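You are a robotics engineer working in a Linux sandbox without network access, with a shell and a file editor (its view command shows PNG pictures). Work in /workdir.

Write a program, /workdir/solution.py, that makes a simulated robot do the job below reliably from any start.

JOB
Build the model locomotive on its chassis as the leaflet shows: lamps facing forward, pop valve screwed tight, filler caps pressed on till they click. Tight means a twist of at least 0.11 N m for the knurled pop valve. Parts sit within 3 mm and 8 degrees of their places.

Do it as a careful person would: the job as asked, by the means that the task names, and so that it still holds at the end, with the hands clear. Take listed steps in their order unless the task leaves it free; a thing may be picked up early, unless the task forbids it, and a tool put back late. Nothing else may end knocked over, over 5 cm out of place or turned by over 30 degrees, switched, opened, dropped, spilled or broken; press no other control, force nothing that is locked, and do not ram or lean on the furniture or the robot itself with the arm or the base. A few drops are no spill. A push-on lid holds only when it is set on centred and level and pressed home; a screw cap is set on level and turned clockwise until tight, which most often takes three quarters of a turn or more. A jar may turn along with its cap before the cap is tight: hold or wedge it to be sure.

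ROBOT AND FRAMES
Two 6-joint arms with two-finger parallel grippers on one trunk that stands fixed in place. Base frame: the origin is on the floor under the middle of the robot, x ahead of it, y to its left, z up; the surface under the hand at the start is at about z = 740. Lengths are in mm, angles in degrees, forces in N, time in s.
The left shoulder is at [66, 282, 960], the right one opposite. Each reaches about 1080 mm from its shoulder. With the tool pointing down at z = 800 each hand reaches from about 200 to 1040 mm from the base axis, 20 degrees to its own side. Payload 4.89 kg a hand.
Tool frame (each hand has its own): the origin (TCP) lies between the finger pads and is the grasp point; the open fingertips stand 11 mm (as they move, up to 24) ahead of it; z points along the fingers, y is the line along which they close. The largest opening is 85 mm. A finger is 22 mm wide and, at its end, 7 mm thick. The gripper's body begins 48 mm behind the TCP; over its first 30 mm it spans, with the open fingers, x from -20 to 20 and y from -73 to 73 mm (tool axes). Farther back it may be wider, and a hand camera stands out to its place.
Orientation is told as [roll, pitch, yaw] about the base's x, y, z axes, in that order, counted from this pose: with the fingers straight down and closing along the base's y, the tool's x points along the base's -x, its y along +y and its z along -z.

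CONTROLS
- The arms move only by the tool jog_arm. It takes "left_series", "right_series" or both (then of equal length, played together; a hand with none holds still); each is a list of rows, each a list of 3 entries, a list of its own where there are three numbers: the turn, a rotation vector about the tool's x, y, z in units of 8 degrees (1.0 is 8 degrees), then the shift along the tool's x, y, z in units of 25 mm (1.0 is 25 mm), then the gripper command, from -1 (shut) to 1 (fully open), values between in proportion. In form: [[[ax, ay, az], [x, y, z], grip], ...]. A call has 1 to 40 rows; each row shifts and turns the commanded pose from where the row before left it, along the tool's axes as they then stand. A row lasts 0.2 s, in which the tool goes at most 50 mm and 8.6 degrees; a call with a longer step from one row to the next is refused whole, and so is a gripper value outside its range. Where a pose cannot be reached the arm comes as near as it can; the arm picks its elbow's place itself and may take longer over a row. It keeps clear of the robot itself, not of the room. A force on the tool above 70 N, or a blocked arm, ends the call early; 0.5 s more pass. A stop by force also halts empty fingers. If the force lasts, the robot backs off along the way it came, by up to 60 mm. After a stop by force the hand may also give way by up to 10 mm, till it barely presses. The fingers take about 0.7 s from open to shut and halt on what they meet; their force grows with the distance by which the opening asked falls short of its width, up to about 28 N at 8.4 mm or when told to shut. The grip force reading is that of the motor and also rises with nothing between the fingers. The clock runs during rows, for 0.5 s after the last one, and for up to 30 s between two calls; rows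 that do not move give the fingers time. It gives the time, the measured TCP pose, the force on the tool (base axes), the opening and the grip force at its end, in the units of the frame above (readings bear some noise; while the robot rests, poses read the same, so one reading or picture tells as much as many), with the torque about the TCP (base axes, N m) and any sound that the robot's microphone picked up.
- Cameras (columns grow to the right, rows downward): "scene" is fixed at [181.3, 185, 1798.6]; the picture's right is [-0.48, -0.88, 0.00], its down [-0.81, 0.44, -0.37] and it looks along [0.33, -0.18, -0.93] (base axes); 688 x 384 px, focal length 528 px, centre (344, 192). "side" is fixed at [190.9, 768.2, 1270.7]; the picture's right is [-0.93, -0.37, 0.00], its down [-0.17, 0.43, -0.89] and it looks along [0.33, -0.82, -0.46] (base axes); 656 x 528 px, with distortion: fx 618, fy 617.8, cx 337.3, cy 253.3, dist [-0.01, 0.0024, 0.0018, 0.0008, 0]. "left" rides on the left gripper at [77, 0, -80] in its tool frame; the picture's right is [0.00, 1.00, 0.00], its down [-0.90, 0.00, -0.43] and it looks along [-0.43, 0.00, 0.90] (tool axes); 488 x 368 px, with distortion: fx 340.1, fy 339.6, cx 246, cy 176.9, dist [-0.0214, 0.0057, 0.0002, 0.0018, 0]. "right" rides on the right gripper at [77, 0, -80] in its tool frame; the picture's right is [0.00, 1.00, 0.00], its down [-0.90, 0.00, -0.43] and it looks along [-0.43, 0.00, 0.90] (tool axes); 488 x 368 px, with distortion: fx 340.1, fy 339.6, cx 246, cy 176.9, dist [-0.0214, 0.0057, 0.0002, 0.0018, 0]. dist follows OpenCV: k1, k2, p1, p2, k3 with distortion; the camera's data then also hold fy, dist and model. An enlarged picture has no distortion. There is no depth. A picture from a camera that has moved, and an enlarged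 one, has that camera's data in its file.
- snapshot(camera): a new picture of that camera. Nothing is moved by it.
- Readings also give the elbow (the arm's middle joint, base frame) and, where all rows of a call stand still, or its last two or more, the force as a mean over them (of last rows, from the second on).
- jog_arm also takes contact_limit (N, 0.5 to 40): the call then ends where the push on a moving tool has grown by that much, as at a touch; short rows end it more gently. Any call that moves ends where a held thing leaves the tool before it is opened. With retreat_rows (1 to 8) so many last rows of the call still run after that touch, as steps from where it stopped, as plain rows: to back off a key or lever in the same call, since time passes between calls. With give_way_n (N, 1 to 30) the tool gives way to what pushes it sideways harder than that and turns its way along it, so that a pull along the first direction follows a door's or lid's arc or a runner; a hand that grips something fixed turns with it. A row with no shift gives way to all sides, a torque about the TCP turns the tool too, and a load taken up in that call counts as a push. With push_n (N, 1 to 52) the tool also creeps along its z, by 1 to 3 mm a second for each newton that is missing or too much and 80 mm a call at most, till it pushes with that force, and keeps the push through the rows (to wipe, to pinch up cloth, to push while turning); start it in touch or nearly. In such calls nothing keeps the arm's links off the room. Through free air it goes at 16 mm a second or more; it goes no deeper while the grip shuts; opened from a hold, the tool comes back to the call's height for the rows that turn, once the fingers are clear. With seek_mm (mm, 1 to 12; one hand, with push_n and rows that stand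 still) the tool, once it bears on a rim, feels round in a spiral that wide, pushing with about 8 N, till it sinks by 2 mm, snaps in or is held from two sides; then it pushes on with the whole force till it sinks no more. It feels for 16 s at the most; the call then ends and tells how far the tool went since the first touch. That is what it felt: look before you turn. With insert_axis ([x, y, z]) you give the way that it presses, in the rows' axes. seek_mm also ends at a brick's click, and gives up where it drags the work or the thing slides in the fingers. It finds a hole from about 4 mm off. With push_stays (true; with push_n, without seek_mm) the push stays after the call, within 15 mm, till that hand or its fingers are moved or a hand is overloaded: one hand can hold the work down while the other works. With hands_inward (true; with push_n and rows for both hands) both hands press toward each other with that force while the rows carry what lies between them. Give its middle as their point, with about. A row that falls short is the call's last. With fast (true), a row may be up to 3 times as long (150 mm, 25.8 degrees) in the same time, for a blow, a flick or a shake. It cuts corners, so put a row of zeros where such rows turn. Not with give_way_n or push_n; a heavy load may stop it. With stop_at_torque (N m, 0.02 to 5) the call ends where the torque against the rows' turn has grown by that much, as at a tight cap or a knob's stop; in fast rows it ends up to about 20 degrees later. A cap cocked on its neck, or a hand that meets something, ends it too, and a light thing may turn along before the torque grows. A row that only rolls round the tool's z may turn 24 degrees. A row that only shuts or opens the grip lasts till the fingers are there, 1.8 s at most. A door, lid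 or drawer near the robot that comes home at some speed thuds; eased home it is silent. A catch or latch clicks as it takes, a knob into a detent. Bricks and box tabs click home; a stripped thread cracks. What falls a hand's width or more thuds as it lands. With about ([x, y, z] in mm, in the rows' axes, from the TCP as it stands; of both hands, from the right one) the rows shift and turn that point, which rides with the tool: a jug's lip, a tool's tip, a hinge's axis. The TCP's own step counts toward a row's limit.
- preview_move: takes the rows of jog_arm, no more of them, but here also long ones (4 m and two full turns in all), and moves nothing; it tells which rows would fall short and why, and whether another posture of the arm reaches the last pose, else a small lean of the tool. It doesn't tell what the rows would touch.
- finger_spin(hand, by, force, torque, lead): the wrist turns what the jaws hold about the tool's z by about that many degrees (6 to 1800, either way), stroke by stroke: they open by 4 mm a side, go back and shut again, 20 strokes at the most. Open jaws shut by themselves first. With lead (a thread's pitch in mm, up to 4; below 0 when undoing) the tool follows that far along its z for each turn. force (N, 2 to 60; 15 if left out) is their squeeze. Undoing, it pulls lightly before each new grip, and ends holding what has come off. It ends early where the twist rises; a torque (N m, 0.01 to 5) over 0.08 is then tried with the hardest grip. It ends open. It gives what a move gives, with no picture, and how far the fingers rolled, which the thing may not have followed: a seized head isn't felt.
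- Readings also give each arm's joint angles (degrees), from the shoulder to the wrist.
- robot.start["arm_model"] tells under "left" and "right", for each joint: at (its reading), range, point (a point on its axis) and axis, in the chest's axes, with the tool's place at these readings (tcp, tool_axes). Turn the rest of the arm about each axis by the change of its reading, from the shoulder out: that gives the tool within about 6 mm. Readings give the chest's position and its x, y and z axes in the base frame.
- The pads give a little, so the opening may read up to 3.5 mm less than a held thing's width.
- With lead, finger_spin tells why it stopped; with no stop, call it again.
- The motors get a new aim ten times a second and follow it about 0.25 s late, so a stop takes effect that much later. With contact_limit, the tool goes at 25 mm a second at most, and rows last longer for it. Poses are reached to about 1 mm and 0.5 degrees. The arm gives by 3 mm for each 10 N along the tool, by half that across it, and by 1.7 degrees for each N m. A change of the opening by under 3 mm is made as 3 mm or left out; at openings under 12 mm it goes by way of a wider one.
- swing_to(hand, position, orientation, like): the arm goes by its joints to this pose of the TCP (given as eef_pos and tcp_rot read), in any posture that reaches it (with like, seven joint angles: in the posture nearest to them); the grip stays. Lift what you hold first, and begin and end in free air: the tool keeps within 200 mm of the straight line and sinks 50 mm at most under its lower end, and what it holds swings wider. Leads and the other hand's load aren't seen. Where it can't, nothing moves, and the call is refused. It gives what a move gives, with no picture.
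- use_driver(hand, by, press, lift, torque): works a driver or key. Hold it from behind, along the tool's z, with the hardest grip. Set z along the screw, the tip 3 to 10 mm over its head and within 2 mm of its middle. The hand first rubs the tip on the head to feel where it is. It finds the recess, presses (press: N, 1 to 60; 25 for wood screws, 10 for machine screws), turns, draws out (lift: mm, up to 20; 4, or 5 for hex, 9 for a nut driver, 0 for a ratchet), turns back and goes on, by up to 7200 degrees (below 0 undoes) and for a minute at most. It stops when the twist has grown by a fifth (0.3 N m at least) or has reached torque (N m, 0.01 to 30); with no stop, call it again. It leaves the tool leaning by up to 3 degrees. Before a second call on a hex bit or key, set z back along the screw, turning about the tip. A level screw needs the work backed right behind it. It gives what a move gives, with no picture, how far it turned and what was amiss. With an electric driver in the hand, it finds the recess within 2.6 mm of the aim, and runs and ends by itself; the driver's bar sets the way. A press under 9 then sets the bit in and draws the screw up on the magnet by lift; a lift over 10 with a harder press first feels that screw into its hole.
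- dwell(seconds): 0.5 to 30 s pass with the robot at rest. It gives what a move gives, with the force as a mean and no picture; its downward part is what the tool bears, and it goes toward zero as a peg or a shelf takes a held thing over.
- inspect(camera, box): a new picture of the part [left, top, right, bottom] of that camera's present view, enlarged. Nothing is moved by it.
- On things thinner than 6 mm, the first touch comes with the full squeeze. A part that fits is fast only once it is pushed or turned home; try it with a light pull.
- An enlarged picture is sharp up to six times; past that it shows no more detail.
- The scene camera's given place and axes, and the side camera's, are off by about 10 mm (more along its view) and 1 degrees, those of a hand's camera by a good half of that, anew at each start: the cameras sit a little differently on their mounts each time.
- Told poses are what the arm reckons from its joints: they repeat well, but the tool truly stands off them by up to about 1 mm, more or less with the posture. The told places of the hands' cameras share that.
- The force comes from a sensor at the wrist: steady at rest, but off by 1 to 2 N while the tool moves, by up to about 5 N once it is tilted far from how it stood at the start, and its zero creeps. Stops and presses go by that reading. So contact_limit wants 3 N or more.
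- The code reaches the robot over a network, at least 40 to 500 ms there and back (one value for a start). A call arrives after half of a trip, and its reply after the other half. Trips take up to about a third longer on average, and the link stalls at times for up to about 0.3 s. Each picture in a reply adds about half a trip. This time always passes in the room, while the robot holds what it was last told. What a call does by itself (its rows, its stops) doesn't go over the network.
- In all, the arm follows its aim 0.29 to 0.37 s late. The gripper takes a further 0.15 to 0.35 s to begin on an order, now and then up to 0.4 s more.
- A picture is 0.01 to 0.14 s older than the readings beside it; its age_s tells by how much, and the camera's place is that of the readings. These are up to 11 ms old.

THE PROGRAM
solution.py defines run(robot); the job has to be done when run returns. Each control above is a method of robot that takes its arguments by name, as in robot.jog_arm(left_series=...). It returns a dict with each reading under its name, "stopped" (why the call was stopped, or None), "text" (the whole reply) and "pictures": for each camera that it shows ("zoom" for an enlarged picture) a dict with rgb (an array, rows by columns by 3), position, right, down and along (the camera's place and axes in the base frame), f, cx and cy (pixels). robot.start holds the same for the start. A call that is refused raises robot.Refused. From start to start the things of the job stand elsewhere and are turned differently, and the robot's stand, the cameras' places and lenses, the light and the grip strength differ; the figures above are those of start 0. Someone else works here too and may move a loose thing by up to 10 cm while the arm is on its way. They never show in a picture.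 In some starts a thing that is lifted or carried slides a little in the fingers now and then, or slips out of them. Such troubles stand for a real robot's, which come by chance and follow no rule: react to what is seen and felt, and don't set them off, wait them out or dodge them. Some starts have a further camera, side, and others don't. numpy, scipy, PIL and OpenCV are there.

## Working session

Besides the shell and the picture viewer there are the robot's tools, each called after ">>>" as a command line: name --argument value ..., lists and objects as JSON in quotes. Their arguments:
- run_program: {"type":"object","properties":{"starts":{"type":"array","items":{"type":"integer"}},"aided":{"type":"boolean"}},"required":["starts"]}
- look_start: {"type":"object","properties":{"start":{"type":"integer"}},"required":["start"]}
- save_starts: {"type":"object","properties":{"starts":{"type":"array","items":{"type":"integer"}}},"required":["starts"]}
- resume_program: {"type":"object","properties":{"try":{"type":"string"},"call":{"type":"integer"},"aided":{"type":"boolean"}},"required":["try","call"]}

Start 0 reads:
time_s: 0.0
left_eef_pos: [663.9, 311.2, 1066.6]
left_tcp_rot: [0.0, 0.0, 0.1]
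left_contact_force: [0.0, 0.0, 0.0]
left_wrist_torque: [0.0, 0.0, 0.0]
left_opening: 85.1
left_finger_force: 0.0
left_joint angles: [-2.4, 15.2, 0.0, 83.8, 99.0, 90.0, -2.3]
left_elbow: [172.0, 418.0, 1369.9]
right_eef_pos: [549.0, -112.3, 1038.3]
right_tcp_rot: [0.0, 0.0, 0.0]
right_contact_force: [0.0, 0.0, 0.0]
right_wrist_torque: [0.0, 0.0, 0.0]
right_opening: 85.1
right_finger_force: 0.0
right_joint angles: [18.8, 11.1, 0.0, 93.1, 104.3, 90.0, 18.7]
right_elbow: [135.2, -386.8, 1377.1]
chest position: [-0.0, -0.2, 960.0]
chest axes: [[1.0, 0.0, 0.0], [0.0, 1.0, 0.0], [0.0, 0.0, 1.0]]
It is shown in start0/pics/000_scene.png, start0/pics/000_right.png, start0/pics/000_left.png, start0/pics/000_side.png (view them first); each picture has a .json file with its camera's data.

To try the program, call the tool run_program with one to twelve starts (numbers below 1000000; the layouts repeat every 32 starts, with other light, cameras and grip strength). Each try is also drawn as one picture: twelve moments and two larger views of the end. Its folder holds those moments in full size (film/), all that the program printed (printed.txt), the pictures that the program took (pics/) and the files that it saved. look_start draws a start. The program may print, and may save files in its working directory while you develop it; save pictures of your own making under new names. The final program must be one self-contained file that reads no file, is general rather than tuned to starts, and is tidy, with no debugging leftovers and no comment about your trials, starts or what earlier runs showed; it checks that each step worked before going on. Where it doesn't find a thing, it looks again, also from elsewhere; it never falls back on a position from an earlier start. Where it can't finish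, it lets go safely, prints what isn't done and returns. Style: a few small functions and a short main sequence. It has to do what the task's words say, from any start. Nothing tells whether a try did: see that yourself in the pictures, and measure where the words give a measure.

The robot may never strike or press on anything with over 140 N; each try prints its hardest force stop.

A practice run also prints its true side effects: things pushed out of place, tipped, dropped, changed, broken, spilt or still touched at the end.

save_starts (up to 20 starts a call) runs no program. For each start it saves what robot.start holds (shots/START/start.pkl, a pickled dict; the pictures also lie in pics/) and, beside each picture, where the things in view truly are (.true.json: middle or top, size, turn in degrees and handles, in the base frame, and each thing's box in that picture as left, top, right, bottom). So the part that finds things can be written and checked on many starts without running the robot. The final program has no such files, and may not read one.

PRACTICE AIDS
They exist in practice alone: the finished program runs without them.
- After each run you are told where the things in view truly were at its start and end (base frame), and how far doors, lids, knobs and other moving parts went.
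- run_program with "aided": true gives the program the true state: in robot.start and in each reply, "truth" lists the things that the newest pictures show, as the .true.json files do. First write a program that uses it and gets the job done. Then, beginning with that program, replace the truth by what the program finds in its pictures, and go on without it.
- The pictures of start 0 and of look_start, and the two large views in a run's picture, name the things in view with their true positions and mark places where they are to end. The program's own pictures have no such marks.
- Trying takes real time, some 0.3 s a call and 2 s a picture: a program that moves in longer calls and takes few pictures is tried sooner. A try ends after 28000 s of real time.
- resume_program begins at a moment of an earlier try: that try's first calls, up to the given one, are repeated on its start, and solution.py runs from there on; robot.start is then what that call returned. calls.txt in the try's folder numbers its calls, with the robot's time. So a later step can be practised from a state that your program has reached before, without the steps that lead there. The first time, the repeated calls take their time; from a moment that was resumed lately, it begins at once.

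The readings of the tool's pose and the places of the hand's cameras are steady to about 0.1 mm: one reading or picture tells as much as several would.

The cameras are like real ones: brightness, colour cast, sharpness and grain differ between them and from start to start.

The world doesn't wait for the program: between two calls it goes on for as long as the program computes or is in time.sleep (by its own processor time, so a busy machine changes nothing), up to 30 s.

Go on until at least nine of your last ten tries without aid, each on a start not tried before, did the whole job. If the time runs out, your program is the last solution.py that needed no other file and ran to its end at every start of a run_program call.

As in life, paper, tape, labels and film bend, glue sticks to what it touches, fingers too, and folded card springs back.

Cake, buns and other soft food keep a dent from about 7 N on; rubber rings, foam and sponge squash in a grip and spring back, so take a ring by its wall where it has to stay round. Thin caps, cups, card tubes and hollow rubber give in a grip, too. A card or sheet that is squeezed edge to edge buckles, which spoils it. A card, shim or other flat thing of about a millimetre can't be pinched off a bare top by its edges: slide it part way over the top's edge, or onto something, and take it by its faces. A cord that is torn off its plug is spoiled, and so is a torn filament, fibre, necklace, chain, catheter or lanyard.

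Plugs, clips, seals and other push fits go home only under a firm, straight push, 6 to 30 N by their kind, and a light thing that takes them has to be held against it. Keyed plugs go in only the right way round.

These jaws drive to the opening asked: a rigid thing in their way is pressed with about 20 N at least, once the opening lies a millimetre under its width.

```bash
cd /workdir; ls -laR . | head -50; cat start0/pics/*.json; nproc; free -g; python3 -V; pip list 2>/dev/null
```

```text
.:
total 16
drwxr-xr-x  4 agent agent 4096 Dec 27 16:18 .
drwxr-xr-x 22 root  root  4096 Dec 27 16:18 ..
drwxr-xr-x  2 agent agent 4096 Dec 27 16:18 pics
drwxr-xr-x  3 agent agent 4096 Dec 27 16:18 start0

./pics:
total 8
drwxr-xr-x 2 agent agent 4096 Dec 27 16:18 .
drwxr-xr-x 4 agent agent 4096 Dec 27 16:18 ..

./start0:
total 12
drwxr-xr-x 3 agent agent 4096 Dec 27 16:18 .
drwxr-xr-x 4 agent agent 4096 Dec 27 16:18 ..
drwxr-xr-x 2 agent agent 4096 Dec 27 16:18 pics

./start0/pics:
total 1416
drwxr-xr-x 2 agent agent   4096 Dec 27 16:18 .
drwxr-xr-x 3 agent agent   4096 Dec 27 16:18 ..
-rw-r--r-- 1 agent agent    270 Jan  1  1970 000_left.json
-rw-r--r-- 1 agent agent 221914 Jan  1  1970 000_left.png
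-rw-r--r-- 1 agent agent    269 Jan  1  1970 000_right.json
-rw-r--r-- 1 agent agent 230087 Jan  1  1970 000_right.png
-rw-r--r-- 1 agent agent    197 Jan  1  1970 000_scene.json
-rw-r--r-- 1 agent agent 429071 Jan  1  1970 000_scene.png
-rw-r--r-- 1 agent agent    273 Jan  1  1970 000_side.json
-rw-r--r-- 1 agent agent 534406 Jan  1  1970 000_side.png
{"position": [585.7, 311.0, 1146.9], "right": [0.0003, 1.0, -0.0012], "down": [0.9023, 0.0003, 0.431], "along": [0.431, -0.0012, -0.9023], "f": 340.1, "cx": 246.0, "cy": 176.9, "fy": 339.6, "dist": [-0.0214, 0.0057, 0.0002, 0.0018, 0], "model": "radial", "age_s": 0.038}{"position": [471.2, -110.7, 1119.2], "right": [0.0004, 1.0, -0.0009], "down": [0.9026, 0.0, 0.4306], "along": [0.4306, -0.001, -0.9026], "f": 340.1, "cx": 246.0, "cy": 176.9, "fy": 339.6, "dist": [-0.0214, 0.0057, 0.0002, 0.0018, 0], "model": "radial", "age_s": 0.036}{"position": [181.3, 185.0, 1798.6], "right": [-0.4795, -0.8775, 0.0], "down": [-0.8138, 0.4447, -0.3741], "along": [0.3283, -0.1794, -0.9274], "f": 527.5, "cx": 344.0, "cy": 192.0, "age_s": 0.052}{"position": [190.9, 768.2, 1270.7], "right": [-0.9272, -0.3745, 0.0], "down": [-0.1719, 0.4258, -0.8883], "along": [0.3326, -0.8237, -0.4592], "f": 618.0, "cx": 337.3, "cy": 253.3, "fy": 617.8, "dist": [-0.01, 0.0024, 0.0018, 0.0008, 0], "model": "radial", "age_s": 0.028}2
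               total        used        free      shared  buff/cache   available
Mem:               3           0           3           0           0           3
Swap:              0           0           0
Python 3.13.15
```

View /workdir/start0/pics/000_scene.png

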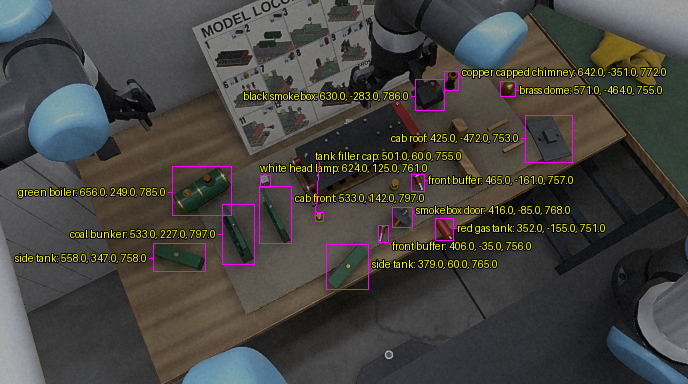

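View /workdir/start0/pics/000_right.png

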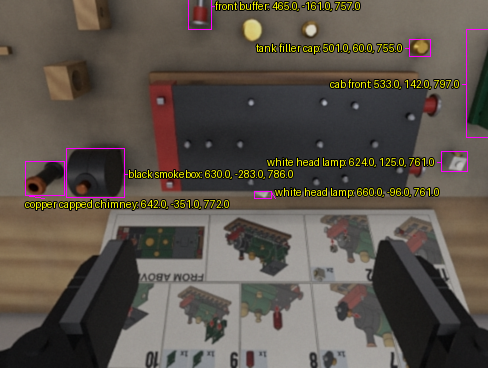

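View /workdir/start0/pics/000_left.png

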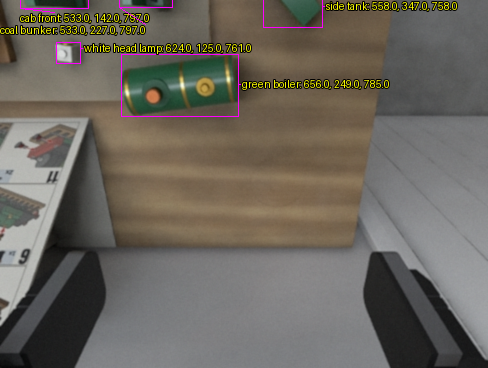

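View /workdir/start0/pics/000_side.png

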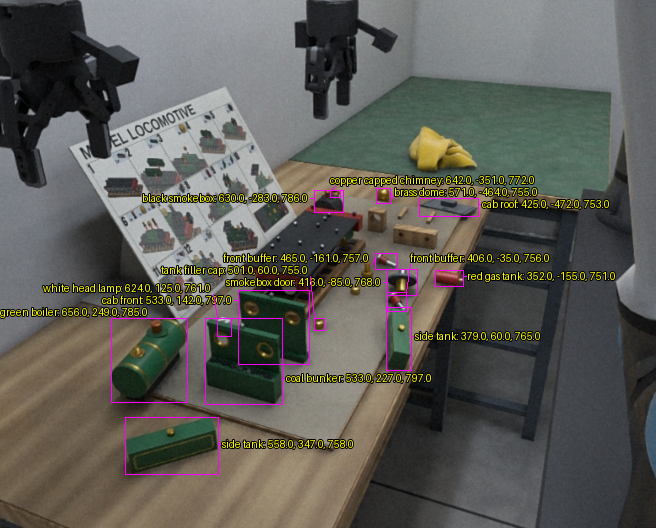

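>>> save_starts --starts '[0,1,2,3,4,5,6,7,8,9,10,11,12,13,14,15]'

```text
shots/0: start.pkl, pics/000_scene.true.json, pics/000_right.true.json, pics/000_left.true.json, pics/000_side.true.json
shots/1: start.pkl, pics/000_scene.true.json, pics/000_right.true.json, pics/000_left.true.json, pics/000_side.true.json
shots/2: start.pkl, pics/000_scene.true.json, pics/000_right.true.json, pics/000_left.true.json, pics/000_side.true.json
shots/3: start.pkl, pics/000_scene.true.json, pics/000_right.true.json, pics/000_left.true.json, pics/000_side.true.json
shots/4: start.pkl, pics/000_scene.true.json, pics/000_right.true.json, pics/000_left.true.json, pics/000_side.true.json
shots/5: start.pkl, pics/000_scene.true.json, pics/000_right.true.json, pics/000_left.true.json, pics/000_side.true.json
shots/6: start.pkl, pics/000_scene.true.json, pics/000_right.true.json, pics/000_left.true.json, pics/000_side.true.json
shots/7: start.pkl, pics/000_scene.true.json, pics/000_right.true.json, pics/000_left.true.json, pics/000_side.true.json
shots/8: start.pkl, pics/000_scene.true.json, pics/000_right.true.json, pics/000_left.true.json, pics/000_side.true.json
shots/9: start.pkl, pics/000_scene.true.json, pics/000_right.true.json, pics/000_left.true.json, pics/000_side.true.json
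shots/10: start.pkl, pics/000_scene.true.json, pics/000_right.true.json, pics/000_left.true.json, pics/000_side.true.json
shots/11: start.pkl, pics/000_scene.true.json, pics/000_right.true.json, pics/000_left.true.json, pics/000_side.true.json
shots/12: start.pkl, pics/000_scene.true.json, pics/000_right.true.json, pics/000_left.true.json, pics/000_side.true.json
shots/13: start.pkl, pics/000_scene.true.json, pics/000_right.true.json, pics/000_left.true.json, pics/000_side.true.json
shots/14: start.pkl, pics/000_scene.true.json, pics/000_right.true.json, pics/000_left.true.json, pics/000_side.true.json
shots/15: start.pkl, pics/000_scene.true.json, pics/000_right.true.json, pics/000_left.true.json, pics/000_side.true.json
```

>>> look_start --start 1

```text
time_s: 0.0
left_eef_pos: [580.2, 352.7, 1015.5]
left_tcp_rot: [0.0, 0.0, 0.1]
left_contact_force: [0.0, 0.0, 0.0]
left_wrist_torque: [0.0, 0.0, 0.0]
left_opening: 85.2
left_finger_force: 0.1
left_joint angles: [-7.4, 4.8, 0.0, 103.9, 108.8, 90.0, -7.3]
left_elbow: [95.9, 418.0, 1382.9]
right_eef_pos: [576.2, -144.5, 1071.7]
right_tcp_rot: [0.0, 0.0, 0.0]
right_contact_force: [0.0, 0.0, 0.0]
right_wrist_torque: [0.0, 0.0, 0.0]
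right_opening: 85.2
right_finger_force: 0.0
right_joint angles: [14.9, 11.2, 0.0, 88.1, 99.4, 90.0, 14.9]
right_elbow: [137.9, -392.0, 1377.1]
chest position: [-0.0, -0.1, 960.1]
chest axes: [[1.0, 0.0, 0.0], [0.0, 1.0, 0.0], [0.0, 0.0, 1.0]]
pictures: runs/002_start1/pics/000_scene.png, runs/002_start1/pics/000_right.png, runs/002_start1/pics/000_left.png, runs/002_start1/pics/000_side.png
```

```bash
cd /workdir; cat shots/0/pics/000_scene.true.json; echo; ls shots/0/pics shots/2/pics; python3 -c "
import pickle
d=pickle.load(open('shots/0/start.pkl','rb'))
for k,v in d.items():
    if k=='pictures':
        for c,p in v.items(): print(c,{a:(b if a!='rgb' else b.shape) for a,b in p.items()})
    else: print(k,':',v)
"
```

```text
{"time_s": 0.0, "things": [{"name": "side tank", "centre": [558.0, 347.0, 758.0], "size": [96.0, 24.0, 36.0], "yaw": 45.0, "tilt": 0, "foot_top_z": [740.0, 776.0], "box": [153, 243, 205, 271]}, {"name": "side tank", "centre": [379.0, 60.0, 765.0], "size": [96.0, 24.0, 36.0], "yaw": 110.0, "tilt": 15, "foot_top_z": [740.0, 789.0], "box": [326, 244, 368, 289]}, {"name": "green boiler", "centre": [656.0, 249.0, 785.0], "size": [110.0, 48.0, 72.0], "yaw": -83.0, "tilt": 0, "foot_top_z": [749.0, 821.0], "box": [172, 166, 231, 215]}, {"name": "black smokebox", "centre": [630.0, -283.0, 786.0], "size": [40.0, 54.0, 74.0], "yaw": -90.0, "tilt": 0, "foot_top_z": [749.0, 823.0], "box": [415, 79, 444, 110]}, {"name": "smokebox door", "centre": [416.0, -85.0, 768.0], "size": [39.0, 48.0, 48.0], "yaw": -74.0, "tilt": 42, "foot_top_z": [731.0, 805.0], "box": [392, 207, 412, 227]}, {"name": "copper capped chimney", "centre": [642.0, -351.0, 772.0], "size": [24.0, 24.0, 46.0], "yaw": 22.0, "tilt": 0, "foot_top_z": [749.0, 795.0], "box": [444, 71, 458, 90]},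 {"name": "brass dome", "centre": [571.0, -464.0, 755.0], "size": [28.0, 28.0, 31.0], "yaw": 88.0, "tilt": 0, "foot_top_z": [740.0, 771.0], "box": [500, 81, 515, 96]}, {"name": "red gas tank", "centre": [352.0, -155.0, 751.0], "size": [22.0, 22.0, 45.0], "yaw": -88.0, "tilt": 90, "foot_top_z": [738.0, 764.0], "box": [435, 218, 453, 240]}, {"name": "cab front", "centre": [533.0, 142.0, 797.0], "size": [16.0, 98.0, 97.0], "yaw": -90.0, "tilt": 0, "foot_top_z": [749.0, 846.0], "box": [259, 186, 291, 243]}, {"name": "coal bunker", "centre": [533.0, 227.0, 797.0], "size": [22.0, 98.0, 97.0], "yaw": -90.0, "tilt": 0, "foot_top_z": [749.0, 846.0], "box": [222, 204, 254, 264]}, {"name": "cab roof", "centre": [425.0, -472.0, 753.0], "size": [68.0, 106.0, 16.0], "yaw": 78.0, "tilt": 7, "foot_top_z": [740.0, 767.0], "box": [525, 115, 572, 162]}, {"name": "front buffer", "centre": [406.0, -35.0, 756.0], "size": [34.0, 22.0, 22.0], "yaw": -40.0, "tilt": 17, "foot_top_z": [740.0, 773.0], "box": [378, 225, 388, 242]}, {"name": "white head lamp", "centre": [624.0, 125.0, 761.0], "size": [18.0, 16.0, 24.0], "yaw": 171.0, "tilt": 0, "foot_top_z": [749.0, 773.0], "box": [260, 175, 270, 187]}, {"name": "front buffer", "centre": [465.0, -161.0, 757.0], "size": [34.0, 22.0, 22.0], "yaw": -5.0, "tilt": 27, "foot_top_z": [739.0, 774.0], "box": [411, 174, 424, 191]}, {"name": "white head lamp", "centre": [660.0, -96.0, 761.0], "size": [18.0, 16.0, 24.0], "yaw": 59.0, "tilt": 0, "foot_top_z": [749.0, 773.0]}, {"name": "tank filler cap", "centre": [501.0, 60.0, 755.0], "size": [16.0, 16.0, 13.0], "yaw": -154.0, "tilt": 0, "foot_top_z": [749.0, 762.0], "box": [315, 212, 323, 221]}]}
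shots/0/pics:
000_left.json
000_left.png
000_left.true.json
000_right.json
000_right.png
000_right.true.json
000_scene.json
000_scene.png
000_scene.true.json
000_side.json
000_side.png
000_side.true.json

shots/2/pics:
000_left.json
000_left.png
000_left.true.json
000_right.json
000_right.png
000_right.true.json
000_scene.json
000_scene.png
000_scene.true.json
000_side.json
000_side.png
000_side.true.json
stopped : None
text : time_s: 0.0
left_eef_pos: [663.9, 311.2, 1066.6]
left_tcp_rot: [0.0, 0.0, 0.1]
left_contact_force: [0.0, 0.0, 0.0]
left_wrist_torque: [0.0, 0.0, 0.0]
left_opening: 85.1
left_finger_force: 0.0
left_joint angles: [-2.4, 15.2, 0.0, 83.8, 99.0, 90.0, -2.3]
left_elbow: [172.0, 418.0, 1369.9]
right_eef_pos: [549.0, -112.3, 1038.3]
right_tcp_rot: [0.0, 0.0, 0.0]
right_contact_force: [0.0, 0.0, 0.0]
right_wrist_torque: [0.0, 0.0, 0.0]
right_opening: 85.1
right_finger_force: 0.0
right_joint angles: [18.8, 11.1, 0.0, 93.1, 104.3, 90.0, 18.7]
right_elbow: [135.2, -386.8, 1377.1]
chest position: [-0.0, -0.2, 960.0]
chest axes: [[1.0, 0.0, 0.0], [0.0, 1.0, 0.0], [0.0, 0.0, 1.0]]
time_s : 0.0
left_eef_pos : [663.9, 311.2, 1066.6]
left_tcp_rot : [0.0, 0.0, 0.1]
left_contact_force : [0.0, 0.0, 0.0]
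left_wrist_torque : [0.0, 0.0, 0.0]
left_opening : 85.1
left_finger_force : 0.0
left_joint angles : [-2.4, 15.2, 0.0, 83.8, 99.0, 90.0, -2.3]
left_elbow : [172.0, 418.0, 1369.9]
right_eef_pos : [549.0, -112.3, 1038.3]
right_tcp_rot : [0.0, 0.0, 0.0]
right_contact_force : [0.0, 0.0, 0.0]
right_wrist_torque : [0.0, 0.0, 0.0]
right_opening : 85.1
right_finger_force : 0.0
right_joint angles : [18.8, 11.1, 0.0, 93.1, 104.3, 90.0, 18.7]
right_elbow : [135.2, -386.8, 1377.1]
chest position : [-0.0, -0.2, 960.0]
chest axes : [[1.0, 0.0, 0.0], [0.0, 1.0, 0.0], [0.0, 0.0, 1.0]]
scene {'position': array([ 181.3,  185. , 1798.6]), 'right': array([-0.4795, -0.8775,  0.    ]), 'down': array([-0.8138,  0.4447, -0.3741]), 'along': array([ 0.3283, -0.1794, -0.9274]), 'f': 527.5, 'cx': 344.0, 'cy': 192.0, 'age_s': 0.052, 'rgb': (384, 688, 3)}
right {'position': array([ 471.2, -110.7, 1119.2]), 'right': array([ 4.e-04,  1.e+00, -9.e-04]), 'down': array([0.9026, 0.    , 0.4306]), 'along': array([ 0.4306, -0.001 , -0.9026]), 'f': 340.1, 'cx': 246.0, 'cy': 176.9, 'fy': 339.6, 'dist': array([-0.0214,  0.0057,  0.0002,  0.0018,  0.    ]), 'model': 'radial', 'age_s': 0.036, 'rgb': (368, 488, 3)}
left {'position': array([ 585.7,  311. , 1146.9]), 'right': array([ 3.0e-04,  1.0e+00, -1.2e-03]), 'down': array([9.023e-01, 3.000e-04, 4.310e-01]), 'along': array([ 0.431 , -0.0012, -0.9023]), 'f': 340.1, 'cx': 246.0, 'cy': 176.9, 'fy': 339.6, 'dist': array([-0.0214,  0.0057,  0.0002,  0.0018,  0.    ]), 'model': 'radial', 'age_s': 0.038, 'rgb': (368, 488, 3)}
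side {'position': array([ 190.9,  768.2, 1270.7]), 'right': array([-0.9272, -0.3745,  0.    ]), 'down': array([-0.1719,  0.4258, -0.8883]), 'along': array([ 0.3326, -0.8237, -0.4592]), 'f': 618.0, 'cx': 337.3, 'cy': 253.3, 'fy': 617.8, 'dist': array([-0.01  ,  0.0024,  0.0018,  0.0008,  0.    ]), 'model': 'radial', 'age_s': 0.028, 'rgb': (528, 656, 3)}
arm_model : {'left': {'at': [-2.41, 15.24, 0.0, 83.77, 99.02, 89.97, -2.34], 'range': [[-170.0, 170.0], [-95.0, 112.0], [0.0, 0.0], [2.0, 164.0], [-66.0, 273.0], [-170.0, 170.0], [-175.0, 175.0]], 'point': [[60.0, 420.0, 0.0], [65.8, 282.1, 0.0], [65.8, 282.1, 0.0], [171.9, 417.7, 410.1], [558.7, 434.0, 348.6], [564.1, 307.1, 348.6], [664.0, 311.3, 248.6]], 'axis': [[0.0, 0.0, -1.0], [-0.042, 0.9991, 0.0], [0.0, 0.0, 0.0], [-0.042, 0.9991, 0.0], [0.042, -0.9991, 0.0], [0.9991, 0.042, 0.0001], [-0.0001, 0.0004, 1.0]], 'slides': [False, False, False, False, False, False, False], 'tcp': [664.0, 311.2, 106.6], 'tool_axes': [[-1.0, -0.0011, -0.0001], [-0.0011, 1.0, -0.0004], [0.0001, -0.0004, -1.0]]}, 'right': {'at': [18.75, 11.13, 0.0, 93.15, 104.26, 90.0, 18.71], 'range': [[-170.0, 170.0], [-95.0, 112.0], [0.0, 0.0], [2.0, 164.0], [-66.0, 273.0], [-170.0, 170.0], [-175.0, 175.0]], 'point': [[60.0, -420.0, 0.0], [15.6, -289.3, 0.0], [15.6, -289.3, 0.0], [135.5, -387.0, 417.0], [495.2, -264.9, 320.3], [454.3, -144.6, 320.3], [549.0, -112.5, 220.3]], 'axis': [[0.0, 0.0, 1.0], [-0.3215, 0.9469, 0.0], [0.0, 0.0, 0.0], [-0.3215, 0.9469, 0.0], [0.3215, -0.9469, 0.0], [-0.9469, -0.3215, 0.0004], [-0.0004, -0.0002, -1.0]], 'slides': [False, False, False, False, False, False, False], 'tcp': [548.9, -112.5, 78.2], 'tool_axes': [[-1.0, -0.0007, 0.0004], [-0.0007, 1.0, -0.0002], [-0.0004, -0.0002, -1.0]]}}
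```

View /workdir/runs/002_start1/pics/000_scene.png

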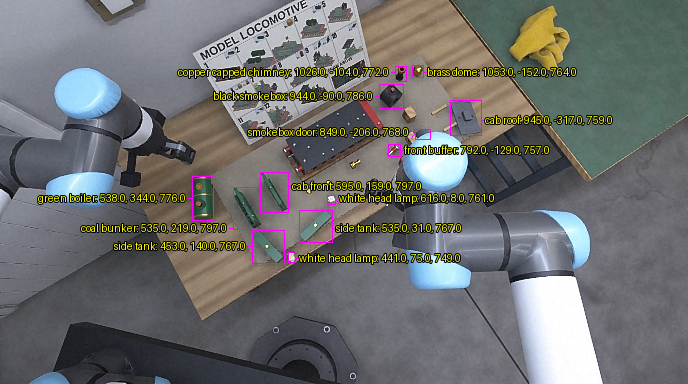

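```bash
cd /workdir; python3 -c "
import json,glob
for s in range(16):
    seen={}
    for c in ['scene','side','left','right']:
        try: d=json.load(open(f'shots/{s}/pics/000_{c}.true.json'))
        except: continue
        for t in d['things']:
            seen[(t['name'],tuple(t['centre']) if 'centre' in t else None)]=t
    print('START',s,len(seen))
    if s<4:
      for k,t in sorted(seen.items(),key=lambda x:x[0][0]): print('  ',{a:b for a,b in t.items() if a!='box'})
"
```

```text
START 0 16
   {'name': 'black smokebox', 'centre': [630.0, -283.0, 786.0], 'size': [40.0, 54.0, 74.0], 'yaw': -90.0, 'tilt': 0, 'foot_top_z': [749.0, 823.0]}
   {'name': 'brass dome', 'centre': [571.0, -464.0, 755.0], 'size': [28.0, 28.0, 31.0], 'yaw': 88.0, 'tilt': 0, 'foot_top_z': [740.0, 771.0]}
   {'name': 'cab front', 'centre': [533.0, 142.0, 797.0], 'size': [16.0, 98.0, 97.0], 'yaw': -90.0, 'tilt': 0, 'foot_top_z': [749.0, 846.0]}
   {'name': 'cab roof', 'centre': [425.0, -472.0, 753.0], 'size': [68.0, 106.0, 16.0], 'yaw': 78.0, 'tilt': 7, 'foot_top_z': [740.0, 767.0]}
   {'name': 'coal bunker', 'centre': [533.0, 227.0, 797.0], 'size': [22.0, 98.0, 97.0], 'yaw': -90.0, 'tilt': 0, 'foot_top_z': [749.0, 846.0]}
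   {'name': 'copper capped chimney', 'centre': [642.0, -351.0, 772.0], 'size': [24.0, 24.0, 46.0], 'yaw': 22.0, 'tilt': 0, 'foot_top_z': [749.0, 795.0]}
   {'name': 'front buffer', 'centre': [406.0, -35.0, 756.0], 'size': [34.0, 22.0, 22.0], 'yaw': -40.0, 'tilt': 17, 'foot_top_z': [740.0, 773.0]}
   {'name': 'front buffer', 'centre': [465.0, -161.0, 757.0], 'size': [34.0, 22.0, 22.0], 'yaw': -5.0, 'tilt': 27, 'foot_top_z': [739.0, 774.0]}
   {'name': 'green boiler', 'centre': [656.0, 249.0, 785.0], 'size': [110.0, 48.0, 72.0], 'yaw': -83.0, 'tilt': 0, 'foot_top_z': [749.0, 821.0]}
   {'name': 'red gas tank', 'centre': [352.0, -155.0, 751.0], 'size': [22.0, 22.0, 45.0], 'yaw': -88.0, 'tilt': 90, 'foot_top_z': [738.0, 764.0]}
   {'name': 'side tank', 'centre': [558.0, 347.0, 758.0], 'size': [96.0, 24.0, 36.0], 'yaw': 45.0, 'tilt': 0, 'foot_top_z': [740.0, 776.0]}
   {'name': 'side tank', 'centre': [379.0, 60.0, 765.0], 'size': [96.0, 24.0, 36.0], 'yaw': 110.0, 'tilt': 15, 'foot_top_z': [740.0, 789.0]}
   {'name': 'smokebox door', 'centre': [416.0, -85.0, 768.0], 'size': [39.0, 48.0, 48.0], 'yaw': -74.0, 'tilt': 42, 'foot_top_z': [731.0, 805.0]}
   {'name': 'tank filler cap', 'centre': [501.0, 60.0, 755.0], 'size': [16.0, 16.0, 13.0], 'yaw': -154.0, 'tilt': 0, 'foot_top_z': [749.0, 762.0]}
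   {'name': 'white head lamp', 'centre': [624.0, 125.0, 761.0], 'size': [18.0, 16.0, 24.0], 'yaw': 171.0, 'tilt': 0, 'foot_top_z': [749.0, 773.0]}
   {'name': 'white head lamp', 'centre': [660.0, -96.0, 761.0], 'size': [18.0, 16.0, 24.0], 'yaw': 59.0, 'tilt': 0, 'foot_top_z': [749.0, 773.0]}
START 1 16
   {'name': 'black smokebox', 'centre': [944.0, -90.0, 786.0], 'size': [40.0, 54.0, 74.0], 'yaw': -124.0, 'tilt': 0, 'foot_top_z': [749.0, 823.0]}
   {'name': 'brass dome', 'centre': [1053.0, -152.0, 764.0], 'size': [28.0, 28.0, 31.0], 'yaw': 128.0, 'tilt': 0, 'foot_top_z': [749.0, 780.0]}
   {'name': 'cab front', 'centre': [595.0, 159.0, 797.0], 'size': [16.0, 98.0, 97.0], 'yaw': -45.0, 'tilt': 0, 'foot_top_z': [749.0, 846.0]}
   {'name': 'cab roof', 'centre': [945.0, -317.0, 759.0], 'size': [68.0, 106.0, 16.0], 'yaw': 115.0, 'tilt': 14, 'foot_top_z': [740.0, 777.0]}
   {'name': 'coal bunker', 'centre': [535.0, 219.0, 797.0], 'size': [22.0, 98.0, 97.0], 'yaw': -45.0, 'tilt': 0, 'foot_top_z': [749.0, 846.0]}
   {'name': 'copper capped chimney', 'centre': [1026.0, -104.0, 772.0], 'size': [24.0, 24.0, 46.0], 'yaw': -89.0, 'tilt': 0, 'foot_top_z': [749.0, 795.0]}
   {'name': 'front buffer', 'centre': [792.0, -129.0, 757.0], 'size': [34.0, 22.0, 22.0], 'yaw': -37.0, 'tilt': 28, 'foot_top_z': [738.0, 775.0]}
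   {'name': 'front buffer', 'centre': [653.0, -146.0, 747.0], 'size': [34.0, 22.0, 22.0], 'yaw': -1.0, 'tilt': 150, 'foot_top_z': [729.0, 766.0]}
   {'name': 'green boiler', 'centre': [538.0, 344.0, 776.0], 'size': [110.0, 48.0, 72.0], 'yaw': -160.0, 'tilt': 0, 'foot_top_z': [740.0, 812.0]}
   {'name': 'red gas tank', 'centre': [766.0, -163.0, 771.0], 'size': [22.0, 22.0, 45.0], 'yaw': 31.0, 'tilt': 0, 'foot_top_z': [749.0, 794.0]}
   {'name': 'side tank', 'centre': [453.0, 140.0, 767.0], 'size': [96.0, 24.0, 36.0], 'yaw': 57.0, 'tilt': 0, 'foot_top_z': [749.0, 785.0]}
   {'name': 'side tank', 'centre': [535.0, 31.0, 767.0], 'size': [96.0, 24.0, 36.0], 'yaw': 147.0, 'tilt': 0, 'foot_top_z': [749.0, 785.0]}
   {'name': 'smokebox door', 'centre': [849.0, -206.0, 768.0], 'size': [39.0, 48.0, 48.0], 'yaw': 168.0, 'tilt': 59, 'foot_top_z': [729.0, 807.0]}
   {'name': 'tank filler cap', 'centre': [660.0, 26.0, 755.0], 'size': [16.0, 16.0, 13.0], 'yaw': -45.0, 'tilt': 0, 'foot_top_z': [749.0, 762.0]}
   {'name': 'white head lamp', 'centre': [441.0, 75.0, 749.0], 'size': [18.0, 16.0, 24.0], 'yaw': -94.0, 'tilt': 90, 'foot_top_z': [740.0, 758.0]}
   {'name': 'white head lamp', 'centre': [616.0, 8.0, 761.0], 'size': [18.0, 16.0, 24.0], 'yaw': 128.0, 'tilt': 0, 'foot_top_z': [749.0, 773.0]}
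START 2 16
   {'name': 'black smokebox', 'centre': [973.0, -95.0, 786.0], 'size': [40.0, 54.0, 74.0], 'yaw': 0.0, 'tilt': 0, 'foot_top_z': [749.0, 823.0]}
   {'name': 'brass dome', 'centre': [1078.0, -221.0, 755.0], 'size': [28.0, 28.0, 31.0], 'yaw': -86.0, 'tilt': 0, 'foot_top_z': [740.0, 771.0]}
   {'name': 'cab front', 'centre': [595.0, 159.0, 797.0], 'size': [16.0, 98.0, 97.0], 'yaw': -45.0, 'tilt': 0, 'foot_top_z': [749.0, 846.0]}
   {'name': 'cab roof', 'centre': [951.0, -330.0, 758.0], 'size': [68.0, 106.0, 16.0], 'yaw': -87.0, 'tilt': 11, 'foot_top_z': [740.0, 775.0]}
   {'name': 'coal bunker', 'centre': [535.0, 219.0, 797.0], 'size': [22.0, 98.0, 97.0], 'yaw': -45.0, 'tilt': 0, 'foot_top_z': [749.0, 846.0]}
   {'name': 'copper capped chimney', 'centre': [1050.0, -287.0, 763.0], 'size': [24.0, 24.0, 46.0], 'yaw': -93.0, 'tilt': 0, 'foot_top_z': [740.0, 786.0]}
   {'name': 'front buffer', 'centre': [784.0, -190.0, 757.0], 'size': [34.0, 22.0, 22.0], 'yaw': -135.0, 'tilt': 22, 'foot_top_z': [739.0, 774.0]}
   {'name': 'front buffer', 'centre': [791.0, -134.0, 757.0], 'size': [34.0, 22.0, 22.0], 'yaw': 121.0, 'tilt': 35, 'foot_top_z': [738.0, 775.0]}
   {'name': 'green boiler', 'centre': [644.0, 265.0, 785.0], 'size': [110.0, 48.0, 72.0], 'yaw': -45.0, 'tilt': 0, 'foot_top_z': [749.0, 821.0]}
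   {'name': 'red gas tank', 'centre': [739.0, -168.0, 771.0], 'size': [22.0, 22.0, 45.0], 'yaw': -77.0, 'tilt': 0, 'foot_top_z': [749.0, 794.0]}
   {'name': 'side tank', 'centre': [460.0, 140.0, 767.0], 'size': [96.0, 24.0, 36.0], 'yaw': 82.0, 'tilt': 0, 'foot_top_z': [749.0, 785.0]}
   {'name': 'side tank', 'centre': [545.0, 22.0, 767.0], 'size': [96.0, 24.0, 36.0], 'yaw': -140.0, 'tilt': 0, 'foot_top_z': [749.0, 785.0]}
   {'name': 'smokebox door', 'centre': [911.0, -161.0, 777.0], 'size': [39.0, 48.0, 48.0], 'yaw': -45.0, 'tilt': 1, 'foot_top_z': [752.0, 801.0]}
   {'name': 'tank filler cap', 'centre': [728.0, -40.0, 755.0], 'size': [16.0, 16.0, 13.0], 'yaw': 65.0, 'tilt': 0, 'foot_top_z': [749.0, 762.0]}
   {'name': 'white head lamp', 'centre': [851.0, -205.0, 761.0], 'size': [18.0, 16.0, 24.0], 'yaw': -141.0, 'tilt': 0, 'foot_top_z': [749.0, 773.0]}
   {'name': 'white head lamp', 'centre': [630.0, -2.0, 761.0], 'size': [18.0, 16.0, 24.0], 'yaw': -129.0, 'tilt': 0, 'foot_top_z': [749.0, 773.0]}
START 3 16
   {'name': 'black smokebox', 'centre': [274.0, -206.0, 786.0], 'size': [40.0, 54.0, 74.0], 'yaw': -16.0, 'tilt': 0, 'foot_top_z': [749.0, 823.0]}
   {'name': 'brass dome', 'centre': [458.0, -348.0, 764.0], 'size': [28.0, 28.0, 31.0], 'yaw': -17.0, 'tilt': 0, 'foot_top_z': [749.0, 780.0]}
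   {'name': 'cab front', 'centre': [383.0, 142.0, 797.0], 'size': [16.0, 98.0, 97.0], 'yaw': -90.0, 'tilt': 0, 'foot_top_z': [749.0, 846.0]}
   {'name': 'cab roof', 'centre': [270.0, -441.0, 758.0], 'size': [68.0, 106.0, 16.0], 'yaw': 72.0, 'tilt': 14, 'foot_top_z': [740.0, 777.0]}
   {'name': 'coal bunker', 'centre': [383.0, 227.0, 797.0], 'size': [22.0, 98.0, 97.0], 'yaw': -90.0, 'tilt': 0, 'foot_top_z': [749.0, 846.0]}
   {'name': 'copper capped chimney', 'centre': [504.0, -474.0, 763.0], 'size': [24.0, 24.0, 46.0], 'yaw': -79.0, 'tilt': 0, 'foot_top_z': [740.0, 786.0]}
   {'name': 'front buffer', 'centre': [307.0, -297.0, 757.0], 'size': [34.0, 22.0, 22.0], 'yaw': 161.0, 'tilt': 13, 'foot_top_z': [742.0, 771.0]}
   {'name': 'front buffer', 'centre': [291.0, -24.0, 756.0], 'size': [34.0, 22.0, 22.0], 'yaw': -79.0, 'tilt': 17, 'foot_top_z': [740.0, 773.0]}
   {'name': 'green boiler', 'centre': [513.0, 242.0, 785.0], 'size': [110.0, 48.0, 72.0], 'yaw': 41.0, 'tilt': 0, 'foot_top_z': [749.0, 821.0]}
   {'name': 'red gas tank', 'centre': [251.0, -136.0, 771.0], 'size': [22.0, 22.0, 45.0], 'yaw': 106.0, 'tilt': 0, 'foot_top_z': [749.0, 794.0]}
   {'name': 'side tank', 'centre': [256.0, 240.0, 767.0], 'size': [96.0, 24.0, 36.0], 'yaw': -127.0, 'tilt': 0, 'foot_top_z': [749.0, 785.0]}
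   {'name': 'side tank', 'centre': [290.0, 96.0, 767.0], 'size': [96.0, 24.0, 36.0], 'yaw': 92.0, 'tilt': 0, 'foot_top_z': [749.0, 785.0]}
   {'name': 'smokebox door', 'centre': [394.0, -260.0, 768.0], 'size': [39.0, 48.0, 48.0], 'yaw': -113.0, 'tilt': 41, 'foot_top_z': [732.0, 804.0]}
   {'name': 'tank filler cap', 'centre': [381.0, 95.0, 755.0], 'size': [16.0, 16.0, 13.0], 'yaw': -26.0, 'tilt': 0, 'foot_top_z': [749.0, 762.0]}
   {'name': 'white head lamp', 'centre': [473.0, 106.0, 761.0], 'size': [18.0, 16.0, 24.0], 'yaw': 78.0, 'tilt': 0, 'foot_top_z': [749.0, 773.0]}
   {'name': 'white head lamp', 'centre': [522.0, -4.0, 761.0], 'size': [18.0, 16.0, 24.0], 'yaw': 105.0, 'tilt': 0, 'foot_top_z': [749.0, 773.0]}
START 4 16
START 5 16
START 6 16
START 7 16
START 8 16
START 9 16
START 10 16
START 11 16
START 12 16
START 13 16
START 14 16
START 15 16
```

```bash
cd /workdir; mkdir -p v; python3 -c "
import pickle,numpy as np,cv2
from PIL import Image
ims=[]
for s in range(16):
    d=pickle.load(open(f'shots/{s}/start.pkl','rb'))
    p=d['pictures']
    print(s,{c:(v['rgb'].shape,round(v['f'])) for c,v in p.items()},p['scene']['position'],d['left_eef_pos'],d['right_eef_pos'])
    ims.append(cv2.resize(p['scene']['rgb'],(688,384)))
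for k in range(2):
  Image.fromarray(np.vstack([np.hstack(ims[k*8+i*2:k*8+i*2+2]) for i in range(4)])).save(f'v/scenes{k}.png')
"
```

```text
0 {'scene': ((384, 688, 3), 528), 'right': ((368, 488, 3), 340), 'left': ((368, 488, 3), 340), 'side': ((528, 656, 3), 618)} [ 181.3  185.  1798.6] [663.9, 311.2, 1066.6] [549.0, -112.3, 1038.3]
1 {'scene': ((384, 688, 3), 399), 'right': ((368, 488, 3), 340), 'left': ((368, 488, 3), 340), 'side': ((528, 656, 3), 628)} [ 400.5  -53.9 1802.3] [580.2, 352.7, 1015.5] [576.2, -144.5, 1071.7]
2 {'scene': ((384, 688, 3), 463), 'right': ((368, 488, 3), 340), 'left': ((368, 488, 3), 340), 'side': ((528, 656, 3), 636)} [ 651.5 -361.4 1781.3] [534.4, 169.4, 1109.8] [530.0, -277.7, 1079.6]
3 {'scene': ((384, 688, 3), 460), 'right': ((368, 488, 3), 340), 'left': ((368, 488, 3), 340), 'side': ((528, 656, 3), 653)} [  51.    98.  1784.7] [607.2, 227.3, 1100.8] [660.7, -237.3, 1014.7]
4 {'scene': ((384, 688, 3), 528), 'right': ((368, 488, 3), 340), 'left': ((368, 488, 3), 340), 'side': ((528, 656, 3), 720)} [ 321.2   64.4 2212.1] [624.5, 387.4, 1071.8] [602.4, -145.8, 1094.2]
5 {'scene': ((384, 688, 3), 528), 'right': ((368, 488, 3), 340), 'left': ((368, 488, 3), 340), 'side': ((528, 656, 3), 617)} [ 189.    99.5 1790.1] [539.0, 155.4, 1018.4] [515.5, -219.8, 1110.1]
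6 {'scene': ((384, 688, 3), 528), 'right': ((368, 488, 3), 340), 'left': ((368, 488, 3), 340), 'side': ((528, 656, 3), 689)} [ 202.6   30.1 1877.7] [651.2, 313.7, 1015.8] [588.5, -269.4, 1041.5]
7 {'scene': ((384, 688, 3), 436), 'right': ((368, 488, 3), 340), 'left': ((368, 488, 3), 340), 'side': ((528, 656, 3), 651)} [ 515.2 -149.3 1815.5] [657.7, 278.4, 1034.4] [604.0, -301.6, 1099.0]
8 {'scene': ((384, 688, 3), 371), 'right': ((368, 488, 3), 340), 'left': ((368, 488, 3), 340), 'side': ((528, 656, 3), 720)} [ 272.9  203.6 1802.8] [580.0, 318.4, 1115.1] [624.3, -273.6, 1057.1]
9 {'scene': ((384, 688, 3), 514), 'right': ((368, 488, 3), 340), 'left': ((368, 488, 3), 340), 'side': ((528, 656, 3), 690)} [ 252.8   97.3 1845. ] [678.4, 270.8, 1039.5] [679.1, -302.6, 1073.8]
10 {'scene': ((384, 688, 3), 512), 'right': ((368, 488, 3), 340), 'left': ((368, 488, 3), 340), 'side': ((528, 656, 3), 654)} [ 554.7  -31.  1867.6] [657.5, 279.9, 1072.7] [571.1, -219.0, 1045.6]
11 {'scene': ((384, 688, 3), 528), 'right': ((368, 488, 3), 340), 'left': ((368, 488, 3), 340), 'side': ((528, 656, 3), 661)} [ 359.4   62.1 1863.6] [515.2, 355.9, 1080.3] [653.0, -190.0, 1045.1]
12 {'scene': ((384, 688, 3), 349), 'right': ((368, 488, 3), 340), 'left': ((368, 488, 3), 340), 'side': ((528, 656, 3), 720)} [ 352.9   15.2 1766.6] [604.6, 312.0, 1028.5] [518.6, -212.4, 1035.5]
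13 {'scene': ((384, 688, 3), 512), 'right': ((368, 488, 3), 340), 'left': ((368, 488, 3), 340), 'side': ((528, 656, 3), 680)} [ 163.5   29.1 1801.4] [505.4, 335.9, 1111.3] [638.6, -191.2, 1038.3]
14 {'scene': ((384, 688, 3), 528), 'right': ((368, 488, 3), 340), 'left': ((368, 488, 3), 340), 'side': ((528, 656, 3), 685)} [ 144.1  -28.7 1829.4] [631.8, 296.6, 1043.2] [648.3, -216.6, 1047.6]
15 {'scene': ((384, 688, 3), 484), 'right': ((368, 488, 3), 340), 'left': ((368, 488, 3), 340), 'side': ((528, 656, 3), 594)} [ 485.5   37.5 1854.8] [548.0, 304.1, 1061.9] [519.4, -209.9, 1108.6]
```

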